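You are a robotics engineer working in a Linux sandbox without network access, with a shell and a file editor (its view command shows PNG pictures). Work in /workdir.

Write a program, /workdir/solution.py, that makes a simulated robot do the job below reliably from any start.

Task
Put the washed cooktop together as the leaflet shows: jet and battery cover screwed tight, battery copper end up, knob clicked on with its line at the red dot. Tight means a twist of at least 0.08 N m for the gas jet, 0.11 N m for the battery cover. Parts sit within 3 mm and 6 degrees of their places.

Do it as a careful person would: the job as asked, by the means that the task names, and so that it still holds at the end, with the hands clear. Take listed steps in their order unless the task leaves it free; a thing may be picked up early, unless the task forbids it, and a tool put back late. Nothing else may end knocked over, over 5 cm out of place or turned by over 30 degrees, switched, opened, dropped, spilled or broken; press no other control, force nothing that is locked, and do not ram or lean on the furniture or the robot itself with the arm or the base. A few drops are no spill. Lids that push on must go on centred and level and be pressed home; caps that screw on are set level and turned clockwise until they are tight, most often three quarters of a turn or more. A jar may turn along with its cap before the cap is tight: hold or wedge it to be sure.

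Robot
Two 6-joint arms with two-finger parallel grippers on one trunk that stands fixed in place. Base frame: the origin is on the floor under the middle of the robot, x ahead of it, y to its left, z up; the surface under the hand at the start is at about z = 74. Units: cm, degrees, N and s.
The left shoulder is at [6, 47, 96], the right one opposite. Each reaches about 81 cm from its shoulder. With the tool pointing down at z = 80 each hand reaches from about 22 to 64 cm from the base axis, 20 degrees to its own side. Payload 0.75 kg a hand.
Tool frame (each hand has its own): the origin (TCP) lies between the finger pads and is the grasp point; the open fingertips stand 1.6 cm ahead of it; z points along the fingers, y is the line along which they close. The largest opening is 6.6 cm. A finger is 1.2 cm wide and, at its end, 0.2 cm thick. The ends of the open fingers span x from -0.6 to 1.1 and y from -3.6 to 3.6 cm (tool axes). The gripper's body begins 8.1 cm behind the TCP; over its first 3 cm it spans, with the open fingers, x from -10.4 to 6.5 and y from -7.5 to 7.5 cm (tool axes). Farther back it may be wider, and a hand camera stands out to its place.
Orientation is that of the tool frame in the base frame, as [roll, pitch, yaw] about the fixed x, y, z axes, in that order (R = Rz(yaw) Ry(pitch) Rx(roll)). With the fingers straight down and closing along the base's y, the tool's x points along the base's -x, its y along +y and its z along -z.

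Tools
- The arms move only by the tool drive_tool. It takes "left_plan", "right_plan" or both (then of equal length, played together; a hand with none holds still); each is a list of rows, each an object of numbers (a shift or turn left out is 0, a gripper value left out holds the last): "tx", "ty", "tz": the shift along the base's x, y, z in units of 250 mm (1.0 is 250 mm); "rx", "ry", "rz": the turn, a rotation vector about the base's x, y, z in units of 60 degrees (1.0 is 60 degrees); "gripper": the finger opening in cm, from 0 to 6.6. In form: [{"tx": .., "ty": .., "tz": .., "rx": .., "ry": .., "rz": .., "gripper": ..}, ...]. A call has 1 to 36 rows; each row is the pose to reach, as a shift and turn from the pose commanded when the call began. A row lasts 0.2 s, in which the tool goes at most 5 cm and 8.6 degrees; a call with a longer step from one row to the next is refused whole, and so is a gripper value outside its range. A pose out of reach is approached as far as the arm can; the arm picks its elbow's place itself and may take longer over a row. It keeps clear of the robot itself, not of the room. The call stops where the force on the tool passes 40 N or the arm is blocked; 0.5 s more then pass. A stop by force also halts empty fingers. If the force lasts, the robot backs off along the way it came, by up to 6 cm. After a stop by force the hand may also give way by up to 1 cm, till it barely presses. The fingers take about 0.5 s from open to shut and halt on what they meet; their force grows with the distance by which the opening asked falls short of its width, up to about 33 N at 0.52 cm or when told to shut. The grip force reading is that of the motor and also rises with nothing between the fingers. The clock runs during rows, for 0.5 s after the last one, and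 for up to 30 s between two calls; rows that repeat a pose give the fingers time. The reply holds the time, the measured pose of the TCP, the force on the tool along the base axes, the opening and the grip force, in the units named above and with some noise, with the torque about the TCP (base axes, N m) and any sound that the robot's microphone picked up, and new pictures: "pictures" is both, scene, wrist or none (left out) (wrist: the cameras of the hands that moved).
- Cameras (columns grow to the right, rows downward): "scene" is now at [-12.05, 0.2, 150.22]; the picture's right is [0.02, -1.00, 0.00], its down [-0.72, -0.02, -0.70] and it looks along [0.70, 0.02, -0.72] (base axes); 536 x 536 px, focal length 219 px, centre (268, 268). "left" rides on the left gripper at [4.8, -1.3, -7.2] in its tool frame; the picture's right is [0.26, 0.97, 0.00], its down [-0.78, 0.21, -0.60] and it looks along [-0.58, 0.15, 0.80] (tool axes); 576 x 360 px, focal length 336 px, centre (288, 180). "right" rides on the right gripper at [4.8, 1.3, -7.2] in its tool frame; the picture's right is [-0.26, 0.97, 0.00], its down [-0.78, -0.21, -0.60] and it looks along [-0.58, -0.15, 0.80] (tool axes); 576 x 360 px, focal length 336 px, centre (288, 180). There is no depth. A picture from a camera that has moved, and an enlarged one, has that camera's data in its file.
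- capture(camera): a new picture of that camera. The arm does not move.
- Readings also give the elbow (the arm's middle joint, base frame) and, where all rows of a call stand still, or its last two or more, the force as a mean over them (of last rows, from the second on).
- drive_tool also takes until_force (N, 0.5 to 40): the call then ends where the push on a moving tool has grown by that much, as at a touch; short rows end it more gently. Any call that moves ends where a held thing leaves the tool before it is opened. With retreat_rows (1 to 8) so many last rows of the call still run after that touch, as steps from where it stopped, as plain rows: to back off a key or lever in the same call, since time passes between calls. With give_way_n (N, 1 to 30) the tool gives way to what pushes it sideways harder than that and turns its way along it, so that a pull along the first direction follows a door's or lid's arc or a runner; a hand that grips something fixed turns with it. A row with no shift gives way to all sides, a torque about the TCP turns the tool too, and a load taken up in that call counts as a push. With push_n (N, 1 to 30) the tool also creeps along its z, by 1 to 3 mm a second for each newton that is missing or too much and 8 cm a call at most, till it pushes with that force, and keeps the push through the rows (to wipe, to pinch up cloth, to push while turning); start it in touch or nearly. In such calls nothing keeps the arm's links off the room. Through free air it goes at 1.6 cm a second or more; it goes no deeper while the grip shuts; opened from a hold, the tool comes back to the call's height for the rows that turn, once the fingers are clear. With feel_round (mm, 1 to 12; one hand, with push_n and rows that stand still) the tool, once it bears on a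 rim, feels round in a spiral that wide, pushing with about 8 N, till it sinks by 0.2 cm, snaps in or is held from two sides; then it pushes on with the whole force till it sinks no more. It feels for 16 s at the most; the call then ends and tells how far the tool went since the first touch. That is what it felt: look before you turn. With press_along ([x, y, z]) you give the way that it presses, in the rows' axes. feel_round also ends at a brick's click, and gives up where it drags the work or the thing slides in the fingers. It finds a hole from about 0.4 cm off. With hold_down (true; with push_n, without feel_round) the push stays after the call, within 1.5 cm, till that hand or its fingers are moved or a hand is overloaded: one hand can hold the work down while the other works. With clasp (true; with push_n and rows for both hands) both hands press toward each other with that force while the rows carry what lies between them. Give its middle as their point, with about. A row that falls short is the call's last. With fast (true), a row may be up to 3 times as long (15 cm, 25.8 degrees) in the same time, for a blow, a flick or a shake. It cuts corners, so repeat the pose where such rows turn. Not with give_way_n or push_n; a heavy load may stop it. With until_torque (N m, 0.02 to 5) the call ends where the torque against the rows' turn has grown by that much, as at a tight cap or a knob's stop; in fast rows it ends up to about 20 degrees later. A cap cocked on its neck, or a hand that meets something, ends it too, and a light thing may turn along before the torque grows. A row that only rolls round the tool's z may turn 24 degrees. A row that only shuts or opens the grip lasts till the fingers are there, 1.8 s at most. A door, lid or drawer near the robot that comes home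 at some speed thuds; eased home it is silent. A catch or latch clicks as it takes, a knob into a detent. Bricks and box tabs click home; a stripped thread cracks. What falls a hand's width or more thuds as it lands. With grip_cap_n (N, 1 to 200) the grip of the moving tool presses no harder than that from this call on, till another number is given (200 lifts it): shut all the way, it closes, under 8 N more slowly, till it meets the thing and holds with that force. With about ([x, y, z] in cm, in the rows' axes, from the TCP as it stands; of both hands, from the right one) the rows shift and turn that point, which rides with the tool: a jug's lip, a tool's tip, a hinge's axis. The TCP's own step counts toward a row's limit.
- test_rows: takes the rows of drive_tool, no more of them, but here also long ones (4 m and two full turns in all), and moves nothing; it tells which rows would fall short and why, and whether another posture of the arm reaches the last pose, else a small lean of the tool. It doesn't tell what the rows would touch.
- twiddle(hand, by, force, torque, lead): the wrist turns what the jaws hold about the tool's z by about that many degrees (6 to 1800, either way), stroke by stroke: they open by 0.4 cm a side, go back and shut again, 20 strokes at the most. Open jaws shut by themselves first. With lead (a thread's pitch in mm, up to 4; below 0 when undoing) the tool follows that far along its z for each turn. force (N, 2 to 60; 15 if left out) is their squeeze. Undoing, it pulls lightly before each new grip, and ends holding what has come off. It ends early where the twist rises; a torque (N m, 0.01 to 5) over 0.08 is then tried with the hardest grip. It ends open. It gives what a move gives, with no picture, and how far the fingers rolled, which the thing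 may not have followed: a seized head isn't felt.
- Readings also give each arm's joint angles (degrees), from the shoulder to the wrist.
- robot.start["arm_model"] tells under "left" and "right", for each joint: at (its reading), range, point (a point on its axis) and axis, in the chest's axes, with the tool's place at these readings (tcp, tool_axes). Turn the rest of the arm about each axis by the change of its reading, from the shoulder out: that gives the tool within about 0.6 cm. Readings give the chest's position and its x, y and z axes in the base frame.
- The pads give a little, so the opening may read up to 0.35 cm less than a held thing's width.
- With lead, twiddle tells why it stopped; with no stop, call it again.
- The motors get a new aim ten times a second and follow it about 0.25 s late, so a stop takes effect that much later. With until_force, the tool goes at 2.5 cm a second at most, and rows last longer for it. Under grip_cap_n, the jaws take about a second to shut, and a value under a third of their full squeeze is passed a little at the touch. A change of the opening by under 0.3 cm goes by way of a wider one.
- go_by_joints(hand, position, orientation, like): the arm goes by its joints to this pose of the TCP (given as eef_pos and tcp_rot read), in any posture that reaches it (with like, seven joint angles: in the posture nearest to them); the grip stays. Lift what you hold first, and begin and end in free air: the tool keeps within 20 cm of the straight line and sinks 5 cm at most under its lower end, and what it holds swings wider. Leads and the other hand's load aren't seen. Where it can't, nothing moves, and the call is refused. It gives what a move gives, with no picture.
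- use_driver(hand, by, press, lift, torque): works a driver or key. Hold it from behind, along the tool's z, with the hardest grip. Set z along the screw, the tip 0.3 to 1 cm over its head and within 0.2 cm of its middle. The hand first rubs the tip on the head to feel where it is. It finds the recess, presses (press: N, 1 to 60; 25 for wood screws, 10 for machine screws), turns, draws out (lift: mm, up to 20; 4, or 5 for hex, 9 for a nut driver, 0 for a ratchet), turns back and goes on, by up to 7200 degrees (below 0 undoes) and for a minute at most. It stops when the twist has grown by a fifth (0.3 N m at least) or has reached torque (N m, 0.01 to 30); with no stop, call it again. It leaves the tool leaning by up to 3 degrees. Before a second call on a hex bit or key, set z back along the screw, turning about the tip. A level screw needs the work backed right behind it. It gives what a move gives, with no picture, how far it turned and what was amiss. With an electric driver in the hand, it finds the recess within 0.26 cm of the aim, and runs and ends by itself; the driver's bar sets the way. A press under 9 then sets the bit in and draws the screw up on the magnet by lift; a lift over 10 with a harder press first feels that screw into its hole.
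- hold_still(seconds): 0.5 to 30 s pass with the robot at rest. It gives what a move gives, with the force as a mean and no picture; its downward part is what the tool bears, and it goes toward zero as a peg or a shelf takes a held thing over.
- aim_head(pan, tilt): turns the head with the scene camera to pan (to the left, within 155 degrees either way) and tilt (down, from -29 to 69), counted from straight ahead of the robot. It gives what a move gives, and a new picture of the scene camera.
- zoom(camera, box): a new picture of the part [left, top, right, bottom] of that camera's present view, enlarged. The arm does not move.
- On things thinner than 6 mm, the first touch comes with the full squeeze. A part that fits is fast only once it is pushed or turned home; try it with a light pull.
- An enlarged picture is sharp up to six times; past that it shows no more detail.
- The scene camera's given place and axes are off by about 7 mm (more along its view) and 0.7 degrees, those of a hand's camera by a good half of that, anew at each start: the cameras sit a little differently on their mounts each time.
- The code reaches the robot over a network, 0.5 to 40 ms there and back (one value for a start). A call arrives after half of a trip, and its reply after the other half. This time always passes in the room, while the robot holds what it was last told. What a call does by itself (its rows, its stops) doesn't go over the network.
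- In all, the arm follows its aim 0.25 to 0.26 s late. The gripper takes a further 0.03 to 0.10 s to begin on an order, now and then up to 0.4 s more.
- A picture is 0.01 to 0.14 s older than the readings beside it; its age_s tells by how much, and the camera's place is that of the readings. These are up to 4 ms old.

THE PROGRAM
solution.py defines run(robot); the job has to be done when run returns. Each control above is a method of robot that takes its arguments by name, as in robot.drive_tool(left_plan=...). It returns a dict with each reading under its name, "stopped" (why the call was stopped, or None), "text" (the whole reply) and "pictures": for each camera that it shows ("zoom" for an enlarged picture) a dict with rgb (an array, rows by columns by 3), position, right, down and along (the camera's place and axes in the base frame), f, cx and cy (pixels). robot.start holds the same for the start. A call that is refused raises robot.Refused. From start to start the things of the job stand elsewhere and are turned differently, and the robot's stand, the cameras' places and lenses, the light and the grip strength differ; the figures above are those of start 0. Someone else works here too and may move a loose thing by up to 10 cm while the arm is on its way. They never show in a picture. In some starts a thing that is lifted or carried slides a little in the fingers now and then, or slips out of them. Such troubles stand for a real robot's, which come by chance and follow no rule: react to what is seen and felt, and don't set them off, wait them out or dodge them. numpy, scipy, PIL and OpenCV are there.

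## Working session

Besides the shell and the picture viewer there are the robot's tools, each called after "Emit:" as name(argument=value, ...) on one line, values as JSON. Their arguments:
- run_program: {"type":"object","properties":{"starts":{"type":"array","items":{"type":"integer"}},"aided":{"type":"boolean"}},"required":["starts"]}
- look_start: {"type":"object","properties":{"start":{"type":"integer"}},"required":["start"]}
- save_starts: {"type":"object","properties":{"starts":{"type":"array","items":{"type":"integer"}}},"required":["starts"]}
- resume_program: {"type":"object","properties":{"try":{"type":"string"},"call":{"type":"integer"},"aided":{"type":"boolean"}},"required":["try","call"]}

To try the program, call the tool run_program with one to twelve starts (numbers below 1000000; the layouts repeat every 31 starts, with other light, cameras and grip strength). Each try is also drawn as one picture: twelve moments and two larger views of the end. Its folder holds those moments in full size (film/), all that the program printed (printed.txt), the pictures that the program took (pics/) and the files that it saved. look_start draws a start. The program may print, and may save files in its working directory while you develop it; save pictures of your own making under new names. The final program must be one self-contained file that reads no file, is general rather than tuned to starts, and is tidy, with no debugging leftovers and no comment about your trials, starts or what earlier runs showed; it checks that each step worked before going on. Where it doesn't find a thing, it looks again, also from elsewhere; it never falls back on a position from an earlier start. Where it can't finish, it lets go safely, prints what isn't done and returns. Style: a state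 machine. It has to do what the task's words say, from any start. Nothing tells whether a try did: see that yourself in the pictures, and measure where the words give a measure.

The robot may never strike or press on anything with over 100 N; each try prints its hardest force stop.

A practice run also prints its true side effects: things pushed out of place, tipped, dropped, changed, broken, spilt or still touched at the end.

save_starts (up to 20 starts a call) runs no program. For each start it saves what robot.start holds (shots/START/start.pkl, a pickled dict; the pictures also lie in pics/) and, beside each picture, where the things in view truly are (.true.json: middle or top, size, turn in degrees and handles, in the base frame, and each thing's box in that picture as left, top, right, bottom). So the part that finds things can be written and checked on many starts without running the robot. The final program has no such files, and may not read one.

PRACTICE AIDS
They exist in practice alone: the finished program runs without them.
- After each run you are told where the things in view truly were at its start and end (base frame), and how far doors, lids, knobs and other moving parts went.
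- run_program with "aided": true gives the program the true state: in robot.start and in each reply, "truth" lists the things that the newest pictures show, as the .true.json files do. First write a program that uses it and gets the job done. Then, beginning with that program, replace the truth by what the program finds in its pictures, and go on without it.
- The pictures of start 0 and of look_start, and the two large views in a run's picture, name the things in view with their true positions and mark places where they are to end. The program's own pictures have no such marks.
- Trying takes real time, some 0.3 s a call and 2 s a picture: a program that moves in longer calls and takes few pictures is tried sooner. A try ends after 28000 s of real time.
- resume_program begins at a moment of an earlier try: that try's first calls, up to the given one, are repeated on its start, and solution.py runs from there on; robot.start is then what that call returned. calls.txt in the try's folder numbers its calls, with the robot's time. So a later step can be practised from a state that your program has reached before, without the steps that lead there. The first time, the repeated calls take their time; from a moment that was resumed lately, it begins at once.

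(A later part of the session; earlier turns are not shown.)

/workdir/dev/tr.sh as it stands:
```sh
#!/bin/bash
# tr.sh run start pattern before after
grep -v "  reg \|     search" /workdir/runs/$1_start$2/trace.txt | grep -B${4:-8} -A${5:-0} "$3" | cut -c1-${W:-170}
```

```bash
cd /workdir; sed -n 301,600p src/i_job.py; cat exp/trace.py exp/full.py
```

```text
        for view in views:
            register(view, self.scene.cooktop, self.scene.fitted + [part], part.centre)
        for view, tool in zip(views[1:], tools if self.load else []):
            view.carry(self.arm.tool @ inverse(tool))
        return views

    def measure_load(self, views):
        """Learns from some views how the part sits in the hand."""
        part, score = in_hand(views, self.held, self.arm.tool, self.scene.things)
        if score < FAINT or not self.berth.gripping:
            raise Trouble(f"the {self.step.name} is not to be seen in the hand")
        place = uprighted(self.held.pose, part.pose) if part.shape.round else part.pose
        self.load = part.at(inverse(self.arm.tool) @ place)
        self.berth = replace(self.berth, hold=replace(self.berth.hold, tool=inverse(self.load.pose)))

    def measure_seat(self, looks):
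        """How far the part that was let go is from its place: sideways, upwards and by what angle."""
        left, place = self.part, self.scene.place_of(self.step)
        place = uprighted(left.pose, place) if left.shape.round else place
        part, score = snap(self.second_looks(left, looks), [left, left.at(place)], self.scene.things,
                           (0.3, 0.3, 0.6), (0.3, 0.3, 0.4, 4, 4, 4), step=0.15)
        if score < FAINT:
            return np.inf, np.inf, np.inf
        self.part = part
        return misplacement(part, place)

    def missing(self):
        shapes = [step.shape for step in self.todo]
        for part in self.scene.loose:
            if part.shape in shapes:
                shapes.remove(part.shape)
        return shapes

    # ------------------------------------------------------------ states

    def calibrate(self):
        """Finds the cooktop, and learns each arm's errors by looking at it from many postures."""
        for arm in self.rig.arms:
            arm.travel([arm.parked])
        view = self.head_view(np.array([48, -2, 81]), 26)
        fit = find_on_level(view, COOKTOP, shift(50, 0, TABLE_TOP + PLATE_HEIGHT), (16, 14), steps(9, 3))
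        self.scene, sightings = Scene(fit.pose), []
        raised = np.array([0, -7, 0, 0, 0, 0])
        for arm in self.rig.arms:
            colours = []
            for way in CALIBRATION_VIEWS:
                q = arm.joints_for(viewpoint(arm, apply(self.scene.cooktop.pose, [-6, 0, 0]), *way))
                if not allowed(q):
                    continue
                arm.travel([arm.q + raised, q + raised, q])
                seen = arm.look()
                found = line_up(seen, self.scene.cooktop, 10 if len(colours) < 3 else 5, (3, 3, 3, 5, 5, 5))
                if found.agreement > 0.6:
                    weights = np.linalg.cholesky(found.information + 1e-6 * np.eye(6)).T
                    sightings.append(Sighting(arm, arm.q, inverse(seen.place) @ found.pose, weights))
                    colours.append(plate_colour(seen, found.pose))
                    self.scene = Scene(calibrate(self.rig.arms, sightings, fit.pose)[0])
            arm.travel([arm.q + raised, arm.parked])
            if len(colours) < 4:
                raise Trouble(f"the {arm.side} hand does not find the cooktop")
            arm.steel = np.median(colours, 0)
        found = line_up(view, self.scene.cooktop, 2.5, np.ones(6))
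        self.head = self.scene.cooktop.pose @ inverse(found.pose) @ self.head
        self.head_steel = plate_colour(view, found.pose)
        return State.SURVEY

    def survey(self):
        """Finds all loose parts: with the head, then with the hands, then in any position."""
        scene = self.scene
        self.park(*self.rig.arms)
        wide, *views = [self.head_view(apply(scene.cooktop.pose, (x, y, -6)), radius)
                        for x, y, radius in HEAD_VIEWS]
        known, scene.loose = scene.loose, []
        scene.find_cooktop(views[3])
        scene.find_furniture(wide, *views[:2])
        scene.find_expected(views, known + scene.racked)
        scene.find_parts(views[:4], self.missing())
        if scene.backdrop:
            self.track_down(views, 2)
        for (x, y), arm in product(((-6, 24), (-6, 42), (12, 42), (12, 24)), self.rig.arms[::-1]):
            if self.missing():
                place = apply(scene.cooktop.pose, (x, y * arm.outward, -PLATE_HEIGHT))
                scene.find_parts(self.wide_looks(arm, place, 1, wide), self.missing())
        self.track_down(views, 4)
        if not scene.backdrop and not self.missing():
            scene.backdrop = [(view, scene.things) for view in views]
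        return State.CHOOSE

    def choose(self):
        """Takes the part for the next step that is easiest to fetch, and looks at it closely."""
        if not self.todo:
            return State.FINISH
        scene = self.scene
        parts = [part for part in scene.loose if part.shape is self.step.shape]
        if not parts:
            raise Trouble(f"the {self.step.name} is not to be seen")
        self.planner = Planner(self.rig, scene, self.step)
        part = min(parts, key=lambda part: self.planner.fetching(part)[0]) if parts[1:] else parts[0]
        scene.loose.remove(part)
        self.part, score = self.inspect(part)
        if score < LIKELY:
            scene.mistaken = scene.mistaken[-2:] + [part]
            raise Trouble(f"the {self.step.name} is not where it was")
        scene.loose.append(self.part)
        berth = self.planner.fetching(self.part)[1]
        if not berth:
            raise Trouble(f"there is no way to take hold of the {self.step.name}")
        self.berth = berth
        return State.PICK

    def pick(self):
        """Looks whether the part is still there, takes it and lifts it."""
        part, arm = self.part, self.arm
        self.park(self.free_arm)
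        self.approach(self.berth)
        seen, score = confirm([arm.look()], part, self.scene.without(part), (0.6, 0.6, 0), JUST_SEEN)
        if score < FAINT:
            raise Trouble(f"the {self.step.name} is not where it was")
        place = uprighted(part.pose, seen.pose) if part.shape.round else seen.pose
        self.close_in(replace(self.berth, tool=place @ inverse(part.pose) @ self.berth.tool))
        self.scene.loose.remove(part)
        self.load = Thing(part.shape, inverse(self.berth.hold.tool))
        arm.slide(shift(z=self.scene.rise_for(part) + 0.5) @ arm.tool, 0.5)
        return State.CARRY

    def carry(self):
        """Takes the held part to over its place, or to a change of hold."""
        self.follow_cooktop(self.held)
        placing = self.planner.placing(self.arm, self.berth.hold)
        if not placing or placing.cost > self.planner.endings[0].cost + HAND_OVER + 1.5:
            giver = replace(self.berth, cost=0)
            self.meeting = self.planner.passing([giver])
            if not placing and not self.meeting:
                self.meeting = self.planner.relaying(giver)
            if self.meeting and (not placing or self.meeting.cost < placing.cost):
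                return State.HAND_OVER
        if not placing:
            return State.PUT_DOWN
        self.berth = placing
        self.park(self.free_arm)
        over = shift(z=self.step.hover - self.step.let_go) @ placing.tool
        self.go(self.arm, self.arm.joints_for(shift(z=1.8) @ over))
        self.arm.settle(shift(z=0.6) @ over, within=0.3)
        return State.ALIGN

    def hand_over(self):
        """Passes the held part to the other hand."""
        giving, taking = self.meeting.giving, self.meeting.taking
        self.park(taking.arm)
        self.go(giving.arm, giving.arm.joints_for(giving.tool))
        giving.arm.settle(giving.tool, within=0.3)
        self.measure_load(self.second_looks(self.held, 2))
        planned = taking.tool @ inverse(taking.hold.tool)
        for move in (self.approach, self.close_in):
            part = self.held
            place = uprighted(planned, part.pose) if part.shape.round else part.pose
            move(replace(taking, tool=place @ taking.hold.tool))
        giving.arm.grip(giving.hold.opening)
        self.berth, self.load = taking, Thing(part.shape, inverse(taking.hold.tool))
        giving.arm.slide(giving.arm.tool @ shift(z=-6))
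        return State.CARRY

    def put_down(self):
        """Sets the held part down in a free place, to take it anew or to leave it there."""
        _, part, berth = self.planner.putting_down(self.arm, self.berth.hold)
        if not part:
            self.troubles += 1
            _, part, berth = self.planner.putting_down(self.arm, self.berth.hold, useful=False)
        if not part:
            raise Trouble(f"there is no place to put the {self.step.name} down")
        self.berth, arm = berth, self.arm
        self.park(self.free_arm)
        self.go(arm, arm.joints_for(shift(z=3) @ berth.tool))
        if self.troubles < PATIENCE:
            self.measure_load([arm.look()])
        place = uprighted(self.held.pose, part.pose) if part.shape.round else part.pose
        arm.settle(shift(z=1.5) @ place, self.load.pose, 0.2)
        arm.advance(shift(z=-0.1) @ place, self.load.pose)
        self.release()
        self.scene.loose.append(self.part)
        return State.CHOOSE if self.troubles < PATIENCE else State.FINISH

    def align(self):
        """Measures where the held part is over its place, and sets it straight."""
        for looks in (2, 0, 0):
            self.measure_load(self.second_looks(self.held, looks))
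            aside, _, angle = misplacement(self.held, self.goal(0))
            q = self.arm.joints_for(self.goal(self.step.let_go) @ self.berth.hold.tool)
            if not allowed(q) or self.planner.space.room(self.arm, q, self.berth.hold.opening) < 0.4:
                raise Trouble(f"the {self.step.name} has shifted in the hand")
            self.arm.settle(self.goal(self.step.hover), self.load.pose, 0.08)
            if aside < 0.4 and angle < 3:
                break
        return State.INSERT

    def insert(self):
        """Lowers the held part on to its seat."""
        step, arm = self.step, self.arm
        self.rig.sounds.clear()
        mouth = step.entry - step.let_go
        if arm.advance(self.goal(step.let_go), self.load.pose, UP, mouth, step.slack) > step.slack:
            raise Trouble(f"the {step.name} does not go in")
        self.seated, self.clicked, self.screwing = True, False, Screwing(step)
        return {None: State.CHECK, "click": State.CLICK, "screw": State.START_THREAD}[step.fastening]

    def click(self):
        """Presses the part down till it is heard to snap on."""
        for _ in range(6):
            if "snap" not in self.rig.sounds:
                self.arm.nudge(np.r_[-0.25 * UP, 0, 0, 0], self.load.pose, pushing=True)
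        self.clicked = "snap" in self.rig.sounds
        return State.CHECK

    def start_thread(self):
        """Presses the part lightly on its thread and gives it a first turn."""
        self.park(self.free_arm)
        self.stroke()
        return State.CHECK

    def tighten(self):
        """Turns the part clockwise, stroke by stroke, till it is felt to be tight."""
        berth = self.berth = self.on_thread(self.planner.endings[0])
        self.park(self.free_arm)
        self.approach(berth)
        self.close_in(berth)
        self.load = Thing(self.step.shape, inverse(berth.hold.tool))
        self.stroke()
        while not self.screwing.over:
            self.follow_cooktop(self.held)
            self.arm.settle(self.on_thread(berth).tool, within=0.15)
            self.grasp(berth)
            self.stroke()
        if not self.screwing.tight:
            print(f"The {self.step.name} could not be felt to be tight.")
        return State.CHECK

    def check(self):
        """Lets go, and measures whether the part sits in its place."""
        scene, step = self.scene, self.step
        if self.load:
            self.release()
        self.follow_cooktop(self.part)
        screw = step.fastening == "screw"
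        started = screw and not self.screwing.over
        highest = step.let_go + 0.2 if started else 0.12 if screw else 0.2
        for looks in (0, 2):
            aside, above, angle = self.measure_seat(looks)
            sits = aside < 0.25 and above < highest and angle < 5
            if sits:
                break
        if sits and started:
            return State.TIGHTEN
        if sits and (self.clicked or step.fastening != "click"):
            scene.fitted.append(self.part)
            self.todo.pop(0)
            self.seated, self.troubles, scene.mistaken = False, 0, []
            for arm in self.rig.arms:
                arm.shunned.clear()
            return State.CHOOSE
        if screw and aside < 0.45 and above < step.let_go + 0.2:
            self.screwing, self.troubles = Screwing(step), self.troubles + 3
            return State.TIGHTEN if self.troubles < PATIENCE else State.FINISH
        self.seated = False
        scene.loose.append(self.part)
        raise Trouble(f"the {step.name} does not sit right")

    def recover(self):
        """Goes on after a trouble, by where the part of the present step is."""
        giving_up = self.troubles >= PATIENCE
        for arm in self.rig.arms:
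            arm.shunned.append(arm.tool)
        if self.seated and not giving_up:
            return State.CHECK
        if self.load and self.seated:
            self.release()
        if self.load and self.berth.gripping:
            self.arm.slide(shift(z=self.step.hover - self.step.let_go) @ self.arm.tool, 0.4)
            return State.PUT_DOWN if giving_up or self.troubles == 5 else State.CARRY
        self.load = None
        if giving_up:
            return State.FINISH
        return State.CALIBRATE if self.head_steel is None else State.SURVEY

    def finish(self):
        """Takes both hands clear."""
        self.park(*self.rig.arms)


def run(robot):
    Job(robot).run()


import time as _time, pickle as _pickle, traceback as _tb, os as _os
np.set_printoptions(precision=2,suppress=True,linewidth=220)
_J={}; _F=open('trace.txt','w') if __name__!='__dev__' else None
_NM={id(v):k.lower() for k,v in list(globals().items()) if isinstance(v,Shape)}
def LOG(*a):
    j=_J.get('j'); print('%6.1f'%(j.rig.reply['time'] if j else 0),*[round(float(x),2) if isinstance(x,float) else x for x in a],file=_F,flush=True)
def _draw(view,things,others=()):
    im=(255*(np.clip(view.rgb,0,255)/255.)**.7).astype(np.uint8)
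    for i,t in enumerate(things):
        P,_=outline(view,t,[o for o in list(things)+list(others) if o is not t],120)
        for p in view.project(P): im[max(int(p[1])-1,0):int(p[1])+1,int(p[0])]=((0,255,0),(255,0,255),(0,255,255))[min(i,2)]
    return im
def SAVE(tag,views,things,others=()):
    _J['n']=_J.get('n',0)+1; name='o%03d_%s.jpg'%(_J['n'],tag)
    ims=[_draw(v,things,others) for v in views]; ims=[cv2.resize(i,(i.shape[1]*360//i.shape[0],360)) for i in ims]
    if ims: cv2.imwrite(name,np.hstack(ims)[...,::-1],[cv2.IMWRITE_JPEG_QUALITY,88])
    return name
_snap=snap; _confirm=confirm
def confirm(views,g,others,*a,**k):
    _J['in']=1; r=_confirm(views,g,others,*a,**k); _J['in']=0; _seen(views,[g],others,r); return r
def snap(views,guesses,others,*a,**k):
    r=_snap(views,guesses,others,*a,**k)
    if not _J.get('in') and _J['state']!='choose': _seen(views,guesses,others,r)
    return r
def _seen(views,guesses,others,r):
    j=_J['j']
    if _J.get('state') not in('survey',):
        t=r[0]; nm=SAVE(_J['state']+'_'+_NM[id(t.shape)],views,[t,j.scene.cooktop],others); g=guesses[0]
        LOG('  snap',nm,'score',r[1],'moved',difference(uprighted(g.pose,t.pose) if t.shape.round else t.pose,g.pose),'at',t.centre,'tilt',tilt(t.pose))
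        if _J.get('dump'): _pickle.dump(dict(views=[dict(rgb=v.rgb.astype(np.uint8),f=v.f,cx=v.middle[0],cy=v.middle[1],place=v.place,steel=v.steel,hands=v.hands) for v in views],guesses=[g.pose for g in guesses],shape=_NM[id(t.shape)],found=t.pose,W=j.scene.cooktop.pose,things=[(_NM[id(o.shape)],o.pose) for o in others if id(o.shape) in _NM],hands=[(a.side,a.tool,a.opening,a.q) for a in j.rig.arms]),open(nm[:-4]+'.pkl','wb'))
_register=register
_look=Rig.look
def _looked(self,*a):
    v=_look(self,*a); v.hands=[(a.side,a.tool,a.opening,[t.pose for t in a.body()]) for a in self.arms]; return v
Rig.look=_looked
_sw=Arm.swing
def _swing(s,point,angle,**k):
    T=s.tool; r=_sw(s,point,angle,**k)
    if angle<0: LOG('  swing',difference(s.tool,T)[5],'off',apply(s.tool@inverse(T),point)-point,'tq',np.array(s.reading('ft_torque')),'F',np.array(s.reading('force')),*_J.get('truth',lambda:[])())
    return r
Arm.swing=_swing
_fc=Scene.find_cooktop
def _find_cooktop(s,view,*a):
    old=s.cooktop.pose; r=_fc(s,view,*a)
    if s.cooktop.pose is not old: LOG('  COOKTOP moved',difference(s.cooktop.pose,old),SAVE('cooktop',[view],[s.cooktop],s.fitted))
    return r
Scene.find_cooktop=_find_cooktop
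def register(view,*a):
    p=view.place; r=_register(view,*a); D=view.place@inverse(p); LOG('  reg',r,apply(D,a[2])-a[2]); return r
def _wrap(cls,name,after):
    f=getattr(cls,name)
    def g(self,*a,**k):
        t=self.rig.reply['time']; r=f(self,*a,**k); after(self,r,self.rig.reply['time']-t,*a,**k); return r
    setattr(cls,name,g)
def _settled(s,r,dt,goal,tip=np.eye(4),within=.08):
    if within<.12: LOG('  settle',s.side,difference(s.tool@tip,goal),'dt',dt)
_wrap(Arm,'settle',_settled)
_wrap(Arm,'advance',lambda s,r,dt,*a,**k:LOG('  advance left',r,'dt',dt))
_wrap(Arm,'grip',lambda s,r,dt,o,*a,**k:LOG('  grip',s.side,o,'->',s.reading('grip_width'),s.reading('finger_force'),s.rig.reply.get('sound') or ''))
def _nudged(s,r,dt,w,tip,pushing=False,stride=None):
    if pushing: j=_J['j']; LOG('   push',w,'h',(s.tool@tip)[2,3]-j.scene.place_of(j.step)[2,3],'F',np.array(s.reading('force')).round().astype(int),'lag',(s.aim-s.q)[1:3])
_wrap(Arm,'nudge',_nudged); _wrap(Arm,'circle',lambda s,r,dt,tip,rad:LOG('   circle',rad,'h',(s.tool@tip)[2,3]-_J['j'].scene.place_of(_J['j'].step)[2,3]))
def _called(self,control,**k):
    r=_call(self,control,**k)
    if r.get('stopped'): LOG('  STOP',r['stopped'])
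    for l in r['text'].split('\n'):
        if 'sound' in l.lower() or 'heard' in l.lower(): LOG('  SOUND',l)
    return r
_call=Rig.call; Rig.call=_called
_fp=Scene.find_parts
def _find_parts(self,views,wanted,*a):
    t=_time.process_time(); n=len(self.loose); _fp(self,views,wanted,*a)
    if wanted: LOG('  sought',[_NM[id(s)] for s in wanted],a,'got',[_NM[id(p.shape)] for p in self.loose[n:]],'cpu',_time.process_time()-t)
Scene.find_parts=_find_parts
_se=Scene.search
def _search(self,view,shape,*a):
    r=_se(self,view,shape,*a)
    if r[1]>.3: LOG('     search',_NM[id(shape)],r[1],r[0].centre)
    return r
Scene.search=_search
_hu=Scene.hunt
def _hunt(self,views,shape,others,place):
    st=_J['state']; _J['state']='survey'; t=_time.process_time(); r=_hu(self,views,shape,others,place); _J['state']=st
    LOG('     hunt',_NM[id(shape)],place,len(views),'->',r[1],r[0].centre,tilt(r[0].pose),'cpu',_time.process_time()-t); return r
Scene.hunt=_hunt
_lc=Scene.look_closer
def _look_closer(self,views,part):
    st=_J['state']; _J['state']='survey'; r=_lc(self,views,part); _J['state']='closer'; _seen(views,[part],self.without(part),r); _J['state']=st; return r
Scene.look_closer=_look_closer
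_mis=misplacement
def misplacement(part,place):
    r=_mis(part,place); LOG('  misplacement',np.array(r)); return r
def _state(name):
    f=getattr(Job,name)
    def g(self):
        _J['j']=self; _J['state']=name; t=_time.process_time()
        b=self.berth; LOG(name.upper(),self.todo[0].name if self.todo else '',*(['q2=%d %s str%d pinch%d lean%d az%d cost%.1f'%(b.arm.joints_for(b.tool)[2],b.arm.side,b.stroke,PINCHES[b.hold.shape].index(b.hold.pinch),180-tilt(b.tool),heading(b.tool[:,2]),b.cost)] if b and name in('pick','align','start_thread') else []))
        try: r=f(self)
        except Trouble as e: LOG('TROUBLE',e); raise
        if name=='survey': LOG('  found',[(_NM[id(p.shape)],p.centre.round(1).tolist(),int(tilt(p.pose))) for p in self.scene.loose],'missing',[_NM[id(s)] for s in self.missing()],'furn',[(_NM[id(p.shape)],p.pose[:2,3].round(1).tolist()) for p in self.scene.trays+self.scene.furniture[2:]])
        if name=='calibrate': LOG('  W',to_twist(self.scene.cooktop.pose))
        if _time.process_time()-t>8: LOG('  cpu',_time.process_time()-t)
        return r
    setattr(Job,name,g)
def trace_states():
    for s in State: _state(s.name.lower())
_J['dump']=1
trace_states()
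```

```bash
cd /workdir; cat dev/lib.py; cat dev/replay.py; cat dev/sw.py dev/chk.py dev/scores.py; cat dev/lint.py
```

```text
import glob,sys,pickle,json,time
sys.path.insert(0,'/workdir/dev')
_src=''.join(open(f).read() for f in sorted(glob.glob('/workdir/src/*.py')))
open('/tmp/_sol.py','w').write(_src)
exec(compile(_src,'/tmp/_sol.py','exec'))
from mont import mont
from PIL import Image
np.set_printoptions(precision=2,suppress=True,linewidth=200)
def loadpic(p):
    c=json.load(open(p+'.json')); c={k:(np.array(v) if isinstance(v,list) else v) for k,v in c.items()}; c['rgb']=np.array(Image.open(p+'.png').convert('RGB')); return c
def draw(view,things,others=(),scale=1,gamma=.7,cols=((0,255,0),(255,0,255),(0,255,255)),n=250):
    im=(255*(np.clip(view.rgb,0,255)/255.)**gamma).astype(np.uint8)
    if scale!=1: im=cv2.resize(im,None,fx=scale,fy=scale,interpolation=cv2.INTER_CUBIC)
    for i,t in enumerate(things):
        P,_=outline(view,t,[o for o in list(things)+list(others) if o is not t and o.shape is not t.shape],n)
        for p in view.project(P)*scale: im[int(p[1]),int(p[0])]=cols[i%len(cols)]; im[int(p[1])-1,int(p[0])]=cols[i%len(cols)]
    return im
class Fake:
    Refused=RuntimeError
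    def __init__(s,n): s.start=pickle.load(open(f'/workdir/shots/{n}/start.pkl','rb'))
SH={k.lower():v for k,v in list(globals().items()) if isinstance(v,Shape)}
def dump(f):
    D=pickle.load(open(glob.glob(f)[0],'rb')); D['v']=[View(p,p['place'],p['steel']) for p in D['views']]; S=SH[D['shape']]
    D['g']=[Thing(S,T) for T in D['guesses']]; D['t']=Thing(S,D['found']); D['o']=[Thing(SH[n],T) for n,T in D['things']]
    for v,p in zip(D['v'],D['views']):
        v.body=[]
        for side,T,o,b in p.get('hands',D['hands']):
            v.body+=[Thing(finger_shape(round(o,2)),T),Thing(knuckle_shape(round(o,2)),T)]
            if 'hands' in p: v.body+=[Thing(palm_shape(-1 if side=='left' else 1),b[0]),Thing(LINK,b[1]),Thing(LINK,b[2])]
    return D
def crop(v,things,others,c,r,size=400,gamma=.6):
    p=v.project(c); h=r/v.pixel_size(c); k=size/(2*h); M=np.array([[k,0,size/2-k*(p[0]-.5)],[0,k,size/2-k*(p[1]-.5)]])
    im=cv2.warpAffine((255*(np.clip(v.rgb,0,255)/255.)**gamma).astype(np.uint8),M,(size,size),flags=cv2.INTER_CUBIC)
    for i,t in enumerate(things):
        P,_=outline(v,t,[o for o in list(things)+list(others) if o is not t],70)
        for u in (v.project(P)-p)*k+size/2: cv2.circle(im,(int(u[0]),int(u[1])),1,((0,255,0),(255,0,255),(0,255,255))[i%3],-1)
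    return im
# rebuild the surveys of a traced run from its pictures -> /tmp/sv_RUN_START.pkl
exec(open('/workdir/dev/lib.py').read())
import os,ast
def replay(run,n):
    d=f'/workdir/runs/{run}_start{n}'; rig=Rig(Fake(n))
    names=sorted([f[:-5] for f in os.listdir(d+'/pics') if f.endswith('.json') and 'true' not in f and not f.startswith('000')],key=lambda s:int(s.split('_')[0]))
    P=[(s.split('_')[1],d+'/pics/'+s) for s in names]
    def pose_arm(arm,p):
        T=given_place(p)@inverse(arm.given_mount)
        rig.reply[arm.side+'_eef_pos']=T[:3,3]; rig.reply[arm.side+'_tcp_rot']=Rotation.from_matrix(T[:3,:3]).as_euler('xyz',degrees=True)
    def park(arm):
        T=arm.chain.tool(arm.parked); rig.reply[arm.side+'_eef_pos']=T[:3,3]; rig.reply[arm.side+'_tcp_rot']=Rotation.from_matrix(T[:3,:3]).as_euler('xyz',degrees=True)
    body=lambda: rig.left.whole()+rig.right.whole()
    for a in rig.arms: park(a)
    head=given_place(rig.reply['pictures']['scene']); hv=View(loadpic(P[0][1]),head,None,body())
    fit=find_on_level(hv,COOKTOP,shift(50,0,80.8),(16,14),steps(9,3)); W=fit.pose; S=[]; C={'left':[],'right':[]}; i=1
    while P[i][0]!='zoom':
        arm=getattr(rig,P[i][0]); p=loadpic(P[i][1]); park(rig.other(arm)); pose_arm(arm,p); v=View(p,arm.tool@arm.mount,None,body()); i+=1
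        f=line_up(v,Thing(COOKTOP,W),10 if len(C[arm.side])<3 else 5,(3,3,3,5,5,5))
        if f.agreement>.6:
            S.append(Sighting(arm,arm.q,inverse(v.place)@f.pose,np.linalg.cholesky(f.information+1e-6*np.eye(6)).T)); C[arm.side].append(plate_colour(v,f.pose)); W=calibrate(rig.arms,S,fit.pose)[0]
    for a in rig.arms: a.steel=np.median(C[a.side],0)
    f=line_up(hv,Thing(COOKTOP,W),2.5,np.ones(6)); head=W@inverse(f.pose)@head; hs=plate_colour(hv,f.pose)
    ishead=lambda k: k<len(P) and P[k][0]=='zoom' and json.load(open(P[k][1]+'.json'))['position'][2]>140
    TR=[ast.literal_eval(l.split('TRUTH')[1].strip()) for l in open(d+'/trace.txt') if ' TRUTH ' in l]; out=[]
    while i<len(P):
        if all(ishead(i+k) for k in range(5)) and not ishead(i+5):
            for a in rig.arms: park(a)
            V=[(P[i+k][1],head,hs,[(t.pose) for t in body()]) for k in range(5)]; i+=5
            while i<len(P) and P[i][0]!='zoom' and len(V)<13:
                arm=getattr(rig,P[i][0]); pose_arm(arm,loadpic(P[i][1])); V.append((P[i][1],arm.tool@arm.mount,arm.steel,[t.pose for t in body()])); i+=1
            out.append(dict(W=W,V=V,truth=TR[len(out)] if len(out)<len(TR) else None))
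        else: i+=1
    pickle.dump(out,open(f'/tmp/sv_{run}_{n}.pkl','wb')); print(n,len(out),len(TR),[len(o['V']) for o in out],to_twist(W))
def views_of(sv):
    shapes=[finger_shape(6.5),knuckle_shape(6.5),palm_shape(-1),LINK,LINK,finger_shape(6.5),knuckle_shape(6.5),palm_shape(1),LINK,LINK]
    out=[]
    for p,place,steel,b in sv['V']:
        v=View(loadpic(p),place,steel,[Thing(s,T) for s,T in zip(shapes,b)]); out.append(v)
        if 'zoom' in p: continue
        k=0 if p.endswith('left') else 5
        def dark(o):
            P=apply(b[k],[(.4,s*(o/2+.3+.3*(1.6-z)),z) for s in(-1,1) for z in(0,-.6,-1.2,-2)]); return v.read(v.smooth,v.project(P)).mean()
        o=min((0,2.1,2.5,2.8,4.1,6.5),key=dark); v.body[k]=Thing(finger_shape(o),b[k]); v.body[k+1]=Thing(knuckle_shape(o),b[k])
    return out
if __name__=='__main__':
    for n in sys.argv[2:]: replay(sys.argv[1],int(n))
import sys,glob,re
for run in sys.argv[1:]:
    for f in sorted(glob.glob(f'/workdir/runs/{run}_start*/trace.txt')):
        cur=None;out={};stop=False
        for l in open(f):
            m=re.search(r'START_THREAD (\w+ \w+) (.*)',l)
            if m: cur=m.group(1); out.setdefault(cur,[m.group(2)[:42]]); tot=0
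            if 'STOP' in l and 'torque' in l: stop=True
            m=re.search(r'swing (\S+) off \[(.*?)\] tq \[(.*?)\]',l)
            if m and cur:
                a=-float(m.group(1)); tot+=a
                if stop: out[cur].append('STOP@%d(+%d tz%.2f)'%(tot,a,float(m.group(3).split()[2])))
                last=tot; stop=False; out[cur+'t']=tot
        print(f.split('/')[3])
        for k,v in out.items():
            if isinstance(v,list): print('   ',k,*v,'total',int(out[k+'t']))
import sys,glob,re,collections,numpy as np
D=collections.defaultdict(list)
for run in sys.argv[1:]:
    for f in sorted(glob.glob(f'/workdir/runs/{run}_start*/trace.txt')):
        st=None;prev=None
        for l in open(f):
            m=re.match(r'\s*[\d.]+ ([A-Z_]+) (.*?)( q2.*)?$',l)
            if m and m.group(1)!='TROUBLE': prev=st; st=m.group(1); name=re.sub(r' \d','',m.group(2))
            m=re.search(r'misplacement \[(.*)\]',l)
            if m and st=='CHECK': D[name+' after '+prev].append([float(x) for x in m.group(1).split()])
for k,v in D.items():
    v=np.array(v); print('%-36s n%3d aside max %.2f  above %.2f..%.2f  angle med %.1f max %.1f'%(k,len(v),v[:,0].max(),v[:,1].min(),v[:,1].max(),np.median(v[:,2]),v[:,2].max()))
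import sys,glob,re,collections
S=collections.defaultdict(list)
for r in sys.argv[1:]:
  for f in sorted(glob.glob(f'/workdir/runs/{r}_start*/trace.txt')):
    for l in open(f):
        m=re.search(r'snap (o\d+)_(\w+)_(\w+)\.jpg score ([\d.]+)',l)
        if m: S[m[3],m[2]].append((float(m[4]),f.split('/')[-2].replace('_start','/')+':'+m[1]))
for k in sorted(S):
    v=sorted(S[k]); print('%-8s %-10s n%3d med %.2f low'%(*k,len(v),v[len(v)//2][0]),' '.join('%.2f(%s)'%x for x in v[:3] if x[0]<.5))
import ast,builtins,sys
src=open('/workdir/solution.py').read(); t=ast.parse(src)
defined=set(dir(builtins))|{'__name__'}
for n in ast.walk(t):
    if isinstance(n,(ast.FunctionDef,ast.ClassDef)): defined.add(n.name)
    if isinstance(n,ast.Name) and isinstance(n.ctx,ast.Store): defined.add(n.id)
    if isinstance(n,ast.arg): defined.add(n.arg)
    if isinstance(n,ast.alias): defined.add((n.asname or n.name).split('.')[0])
    if isinstance(n,ast.ExceptHandler): defined.add(n.name)
used={n.id for n in ast.walk(t) if isinstance(n,ast.Name) and isinstance(n.ctx,ast.Load)}
attrs={n.attr for n in ast.walk(t) if isinstance(n,ast.Attribute) and isinstance(n.ctx,ast.Load)}
print('undefined',used-defined)
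funcs={n.name for n in ast.walk(t) if isinstance(n,(ast.FunctionDef,ast.ClassDef))}
top={x.id for n in t.body if isinstance(n,ast.Assign) for tg in n.targets for x in ast.walk(tg) if isinstance(x,ast.Name)}
print('unused',sorted(x for x in (funcs|top)-used-attrs if not x.startswith('_')))
sattr={n.attr for n in ast.walk(t) if isinstance(n,ast.Attribute) and isinstance(n.ctx,ast.Store)}|funcs|{n.target.id for n in ast.walk(t) if isinstance(n,ast.AnnAssign)}
print('self attrs missing',{n.attr for n in ast.walk(t) if isinstance(n,ast.Attribute) and isinstance(n.value,ast.Name) and n.value.id in('self','arm','berth','scene','step')}-sattr)
```

```bash
cd /workdir; python3 dev/sw.py 028; python3 dev/chk.py 028; python3 dev/scores.py 028
```

```text
028_start114
    gas jet q2=59 right str120 pinch0 lean30 az110 cos STOP@1211(+10 tz-0.21) STOP@1226(+14 tz-0.25) total 1226
    battery cover q2=89 left str120 pinch0 lean5 az0 cost0.7 STOP@721(+1 tz-0.18) STOP@723(+1 tz-0.09) total 723
028_start115
    gas jet q2=56 right str90 pinch0 lean29 az91 cost1 STOP@1454(+15 tz-0.17) STOP@1467(+12 tz-0.22) total 1467
    battery cover q2=85 left str120 pinch0 lean11 az1 cost0. STOP@737(+17 tz-0.22) STOP@755(+17 tz-0.22) total 755
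028_start116
    gas jet q2=60 right str90 pinch0 lean35 az90 cost1 STOP@1087(+1 tz-0.20) STOP@1096(+8 tz-0.12) total 1096
    battery cover q2=80 left str120 pinch0 lean6 az0 cost0.8 STOP@714(+113 tz-0.25) STOP@716(+2 tz-0.18) total 716
028_start117
    gas jet q2=55 right str100 pinch0 lean18 az99 cost STOP@1311(+13 tz-0.16) STOP@1433(+2 tz-0.26) total 1433
    battery cover q2=90 left str120 pinch0 lean11 az0 cost0. STOP@722(+1 tz-0.26) STOP@725(+3 tz-0.24) total 725
028_start118
    gas jet q2=54 right str90 pinch0 lean23 az90 cost1 STOP@1105(+12 tz-0.29) STOP@1119(+13 tz-0.29) total 1119
    battery cover q2=83 left str120 pinch0 lean5 az0 cost0.8 STOP@730(+11 tz0.03) STOP@740(+9 tz-0.14) total 740
028_start119
    gas jet q2=50 right str80 pinch0 lean35 az81 cost1 STOP@1081(+36 tz-0.06) STOP@1251(+10 tz-0.23) total 1251
028_start120
    gas jet q2=50 right str70 pinch0 lean36 az78 cost1 STOP@1076(+20 tz-0.16) STOP@1163(+16 tz-0.11) total 1163
    battery cover q2=74 left str120 pinch0 lean12 az8 cost0. STOP@727(+6 tz-0.13) STOP@731(+3 tz-0.28) total 731
028_start121
    gas jet q2=45 right str50 pinch0 lean30 az70 cost2 STOP@1333(+19 tz-0.12) STOP@1357(+23 tz-0.12) total 1357
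    battery cover q2=73 left str120 pinch0 lean12 az10 cost0 STOP@730(+9 tz-0.15) STOP@737(+7 tz-0.23) total 737
028_start122
    gas jet q2=57 right str90 pinch0 lean35 az90 cost1 STOP@1389(+35 tz-0.13) STOP@1582(+13 tz-0.13) total 1582
    battery cover q2=79 left str120 pinch0 lean11 az10 cost0 STOP@731(+11 tz-0.19) STOP@740(+8 tz-0.06) total 740
028_start123
    gas jet q2=54 right str70 pinch0 lean42 az80 cost1 STOP@1216(+23 tz-0.10) STOP@1311(+24 tz-0.12) total 1311
    battery cover q2=69 left str120 pinch0 lean12 az10 cost0 STOP@723(+3 tz-0.05) STOP@726(+2 tz-0.21) total 726
028_start124
    gas jet q2=54 right str100 pinch0 lean24 az100 cos STOP@1105(+3 tz-0.20) STOP@1207(+2 tz-0.26) total 1207
    battery cover q2=86 left str120 pinch0 lean5 az0 cost0.7 STOP@716(+116 tz0.02) STOP@718(+2 tz-0.21) total 718
028_start125
    gas jet q2=56 right str60 pinch0 lean41 az71 cost2 STOP@1083(+55 tz-0.14) STOP@1220(+18 tz-0.11) total 1220
    battery cover q2=70 left str120 pinch0 lean5 az11 cost0. STOP@728(+7 tz-0.09) STOP@733(+5 tz-0.24) total 733
gas jet after START_THREAD           n 12 aside max 0.02  above 0.27..0.31  angle med 0.5 max 1.1
gas jet after TIGHTEN                n 12 aside max 0.07  above 0.01..0.04  angle med 0.5 max 0.8
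drip guard after INSERT              n 12 aside max 0.17  above -0.05..0.03  angle med 0.3 max 1.3
burner cup after INSERT              n 12 aside max 0.13  above -0.01..0.02  angle med 0.3 max 0.5
flame ring after INSERT              n 11 aside max 0.16  above -0.01..0.02  angle med 0.2 max 0.3
burner crown after INSERT            n 11 aside max 0.14  above -0.03..0.02  angle med 0.4 max 0.6
burner cap after INSERT              n 11 aside max 0.14  above -0.06..0.05  angle med 0.6 max 1.4
pan support after INSERT             n 57 aside max 0.69  above -0.28..0.19  angle med 1.9 max 2.8
battery after INSERT                 n 11 aside max 0.10  above 0.02..0.03  angle med 0.2 max 0.7
knob after CLICK                     n 11 aside max 0.05  above 0.02..0.08  angle med 0.7 max 1.3
battery cover after START_THREAD     n 11 aside max 0.07  above 0.32..0.35  angle med 1.1 max 1.5
battery cover after TIGHTEN          n 11 aside max 0.08  above 0.01..0.01  angle med 1.1 max 1.7
battery  align      n 15 med 0.56 low 0.47(028/123:o057)
battery  check      n 11 med 0.68 low 
battery  closer     n 11 med 0.55 low 
battery  pick       n 11 med 0.57 low 0.43(028/125:o053) 0.47(028/123:o055)
cap      align      n 12 med 0.60 low 
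cap      check      n 11 med 0.65 low 
cap      closer     n 11 med 0.68 low 
cap      pick       n 11 med 0.69 low 
cover    align      n 11 med 0.61 low 
cover    check      n 22 med 0.65 low 
cover    closer     n 11 med 0.58 low 
cover    pick       n 11 med 0.65 low 
crown    align      n 14 med 0.57 low 0.44(028/124:o024) 0.46(028/124:o025)
crown    check      n 11 med 0.59 low 0.47(028/124:o026)
crown    closer     n 11 med 0.64 low 
crown    pick       n 11 med 0.70 low 
cup      align      n 14 med 0.60 low 
cup      check      n 12 med 0.65 low 
cup      closer     n 12 med 0.77 low 
cup      pick       n 12 med 0.68 low 
guard    align      n 25 med 0.61 low 
guard    check      n 12 med 0.60 low 
guard    closer     n 12 med 0.66 low 
guard    pick       n 12 med 0.62 low 
jet      align      n 13 med 0.64 low 
jet      check      n 24 med 0.64 low 
jet      closer     n 14 med 0.65 low 
jet      pick       n 14 med 0.68 low 0.00(028/123:o002) 0.00(028/124:o002) 0.46(028/118:o002)
knob     align      n 15 med 0.57 low 
knob     check      n 11 med 0.62 low 
knob     closer     n 11 med 0.61 low 
knob     pick       n 11 med 0.62 low 
ring     align      n 11 med 0.67 low 
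ring     check      n 11 med 0.69 low 
ring     closer     n 14 med 0.69 low 
ring     pick       n 13 med 0.68 low 
support  align      n 77 med 0.60 low 0.37(028/117:o036) 0.45(028/124:o035) 0.47(028/124:o033)
support  check      n 57 med 0.63 low 
support  closer     n 56 med 0.68 low 
support  hand_over  n 17 med 0.64 low 0.43(028/116:o051)
support  pick       n 56 med 0.65 low 
```

```bash
cd /workdir; cat runs/028_start116/printed.txt; dev/tr.sh 028 116 "has shifted" 22 14 | cut -c1-200; echo ======; dev/tr.sh 028 117 "has shifted" 14 14 | cut -c1-200
```

```text
align: the drip guard has shifted in the hand
pick: the left arm was stopped: stopped in row 8 (left hand): the held thing left the tool; the commanded pose is now the measured one
hand_over: the right arm was stopped: stopped in row 1 (right hand): the held thing left the tool; the commanded pose is now the measured one
 466.1   snap o005_check_jet.jpg score 0.63 moved [-0.21 -0.09 -0.86 -0.37  1.67  0.  ] at [49.36 -1.21 81.84] tilt 0.47
 466.1   misplacement [0.02 0.02 0.47]
 466.1 CHOOSE drip guard
 480.3   snap o006_closer_guard.jpg score 0.65 moved [ 0.07  0.04 -0.05 -0.33  0.02  0.  ] at [50.37 34.77 75.2 ] tilt 0.33
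 480.3 PICK drip guard q2=88 left str0 pinch0 lean13 az72 cost0.1
 491.6   snap o007_pick_guard.jpg score 0.58 moved [-0.04  0.06 -0.01  0.07 -0.26  0.  ] at [50.32 34.83 75.19] tilt 0.35
 492.8    push [-0.02 -0.01 -0.49  0.13 -0.26  0.12] h -1.3 F [ 2 -1  3] lag [0.8 0.7]
 493.7    push [-0.11  0.13 -0.46  0.37  0.03 -0.  ] h -1.79 F [ 0 -1  4] lag [0.93 0.36]
 494.6    push [ 0.03  0.   -0.48  0.36 -0.04 -0.06] h -2.24 F [ 1 -1  4] lag [0.8  0.68]
 495.6    push [-0.02 -0.03 -0.49  0.38  0.02 -0.05] h -2.61 F [ 2 -2  4] lag [0.92 0.62]
 496.5    push [-0.03 -0.04 -0.5   0.33  0.32  0.11] h -3.14 F [ 1 -1  4] lag [0.97 0.49]
 497.4    push [-0.01 -0.01 -0.29  0.87  0.38 -0.21] h -3.41 F [ 2 -1  4] lag [0.97 0.55]
 498.3    push [ 0.01  0.01 -0.29  0.8   0.39  0.08] h -3.77 F [1 0 4] lag [0.85 0.5 ]
 499.2    push [-0.04 -0.09 -0.32  0.38  0.66  0.29] h -4.11 F [2 0 4] lag [0.87 0.36]
 500.2    push [ 0.06  0.   -0.29  0.6   0.67  0.02] h -4.35 F [0 0 4] lag [0.87 0.47]
 500.2   advance left 0.05 dt 8.6
 502.2   grip left 0 -> 0.23 33.0 
 504.3 CARRY drip guard
 511.5 ALIGN drip guard q2=60 left str0 pinch0 lean14 az-19 cost0.3
 518.7   snap o008_align_guard.jpg score 0.56 moved [-0.12 -0.23  0.14  0.75 -1.81 -0.01] at [49.36 -1.34 84.66] tilt 2.15
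 518.7   snap o009_align_guard.jpg score 0.61 moved [  0.72   1.6   -0.77  43.17 -22.32   1.18] at [49.22 -1.51 84.68] tilt 2.77
 518.7   misplacement [0.29 3.03 2.77]
 518.7 TROUBLE the drip guard has shifted in the hand
 518.7 RECOVER drip guard
 523.2 CARRY drip guard
 532.6 ALIGN drip guard q2=65 left str0 pinch0 lean12 az-58 cost0.4
 543.9   snap o010_align_guard.jpg score 0.61 moved [-0.03 -0.01 -0.01  0.19 -0.26 -0.  ] at [49.34 -1.05 84.52] tilt 0.66
 543.9   misplacement [0.18 2.87 0.66]
 546.6   settle left [ 0.03  0.01  0.06 -0.02 -0.32  0.  ] dt 2.7
 546.6 INSERT drip guard
 547.5    push [-0.02 -0.01 -0.3   0.01  0.22 -0.  ] h 2.36 F [ 1 -2  4] lag [1.11 0.22]
 548.4    push [-0.03 -0.   -0.3   0.26  0.16 -0.14] h 2.09 F [-1  0  4] lag [1.26 0.22]
 549.3    push [-0.06 -0.05  0.    0.22  0.31 -0.13] h 1.96 F [-5  5  1] lag [1.11 0.32]
 550.2    push [-0.04 -0.06  0.    0.11  0.21 -0.12] h 1.84 F [0 0 2] lag [1.03 0.28]
 551.2    push [-0.03 -0.08  0.    0.06  0.17 -0.12] h 1.81 F [-2  3  1] lag [1.06 0.2 ]
 552.1    push [ 0.08 -0.    0.    0.15  0.05  0.16] h 1.65 F [-9 10  1] lag [0.92 0.26]
 553.0    push [-0.   -0.1  -0.3  -0.04  0.08 -0.18] h 1.45 F [-5  6  2] lag [0.92 0.45]
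======
 561.8    push [-0.03 -0.03 -0.5   0.85  0.23  0.38] h -3.12 F [ 0 -1  4] lag [0.8  1.06]
 562.7    push [ 0.01  0.01 -0.29  0.96  0.31  0.01] h -3.38 F [ 2 -2  5] lag [0.91 0.92]
 563.6    push [ 0.07 -0.02 -0.29  0.95  0.32  0.07] h -3.69 F [ 1 -1  4] lag [0.93 0.72]
 564.5    push [-0.04  0.01 -0.3   1.07  0.77  0.52] h -4.0 F [-4  2  4] lag [1.01 0.46]
 565.5    push [ 0.1  -0.09 -0.3   0.93  0.61  0.3 ] h -4.3 F [-4  1  5] lag [1.   0.43]
 566.4    push [ 0.19 -0.07 -0.12  0.89  0.46  0.3 ] h -4.23 F [-4  2  3] lag [ 1.07 -0.22]
 567.3    push [-0.18  0.11 -0.2   1.23  1.17  0.35] h -4.47 F [-6  5  3] lag [ 1.   -0.24]
 567.3   advance left -0.08 dt 10.2
 570.6   grip left 0 -> 0.26 33.0 
 572.7 CARRY drip guard
 578.9 ALIGN drip guard q2=69 left str0 pinch0 lean13 az-20 cost0.2
 588.3   snap o009_align_guard.jpg score 0.51 moved [-0.11 -0.08  0.15  1.46 -1.29 -0.02] at [44.36 -1.95 84.62] tilt 2.05
 588.3   snap o010_align_guard.jpg score 0.56 moved [  0.72   1.65  -0.66  42.98 -22.41   0.35] at [44.21 -2.19 84.75] tilt 2.18
 588.3   misplacement [0.46 3.1  2.18]
 588.3 TROUBLE the drip guard has shifted in the hand
 588.3 RECOVER drip guard
 592.8 CARRY drip guard
 601.0 ALIGN drip guard q2=74 left str0 pinch0 lean12 az-68 cost0.5
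 609.9   snap o011_align_guard.jpg score 0.58 moved [-0.1  -0.02 -0.01 -0.15 -0.12  0.  ] at [44.51 -1.79 84.71] tilt 0.1
 609.9   misplacement [0.11 3.06 0.1 ]
 618.0   settle left [-0.14 -0.02 -0.11  0.03  0.18 -0.07] dt 8.1
 618.0 INSERT drip guard
 618.9    push [ 0.1   0.02 -0.3  -0.02 -0.12 -0.  ] h 2.24 F [-5  6  1] lag [0.96 0.25]
 619.8    push [ 0.04 -0.04  0.   -0.07 -0.07 -0.15] h 2.23 F [-3  2  3] lag [0.99 0.23]
 620.7    push [ 0.05 -0.05  0.   -0.06 -0.06 -0.08] h 2.15 F [ 1 -1  2] lag [0.95 0.11]
 621.6    push [ 0.03 -0.01 -0.3   0.04  0.09  0.25] h 1.59 F [-7  9  0] lag [0.8  0.32]
 622.5    push [ 0.03 -0.09 -0.3  -0.22 -0.06  0.03] h 1.48 F [ 4 -4  2] lag [0.94 0.25]
 623.4    push [-0.12 -0.   -0.2   0.15  0.24 -0.28] h 1.25 F [-5  6  1] lag [1.   0.25]
 624.4    push [ 0.07 -0.08 -0.3  -0.13 -0.08  0.01] h 1.25 F [0 1 4] lag [1.05 0.48]
```

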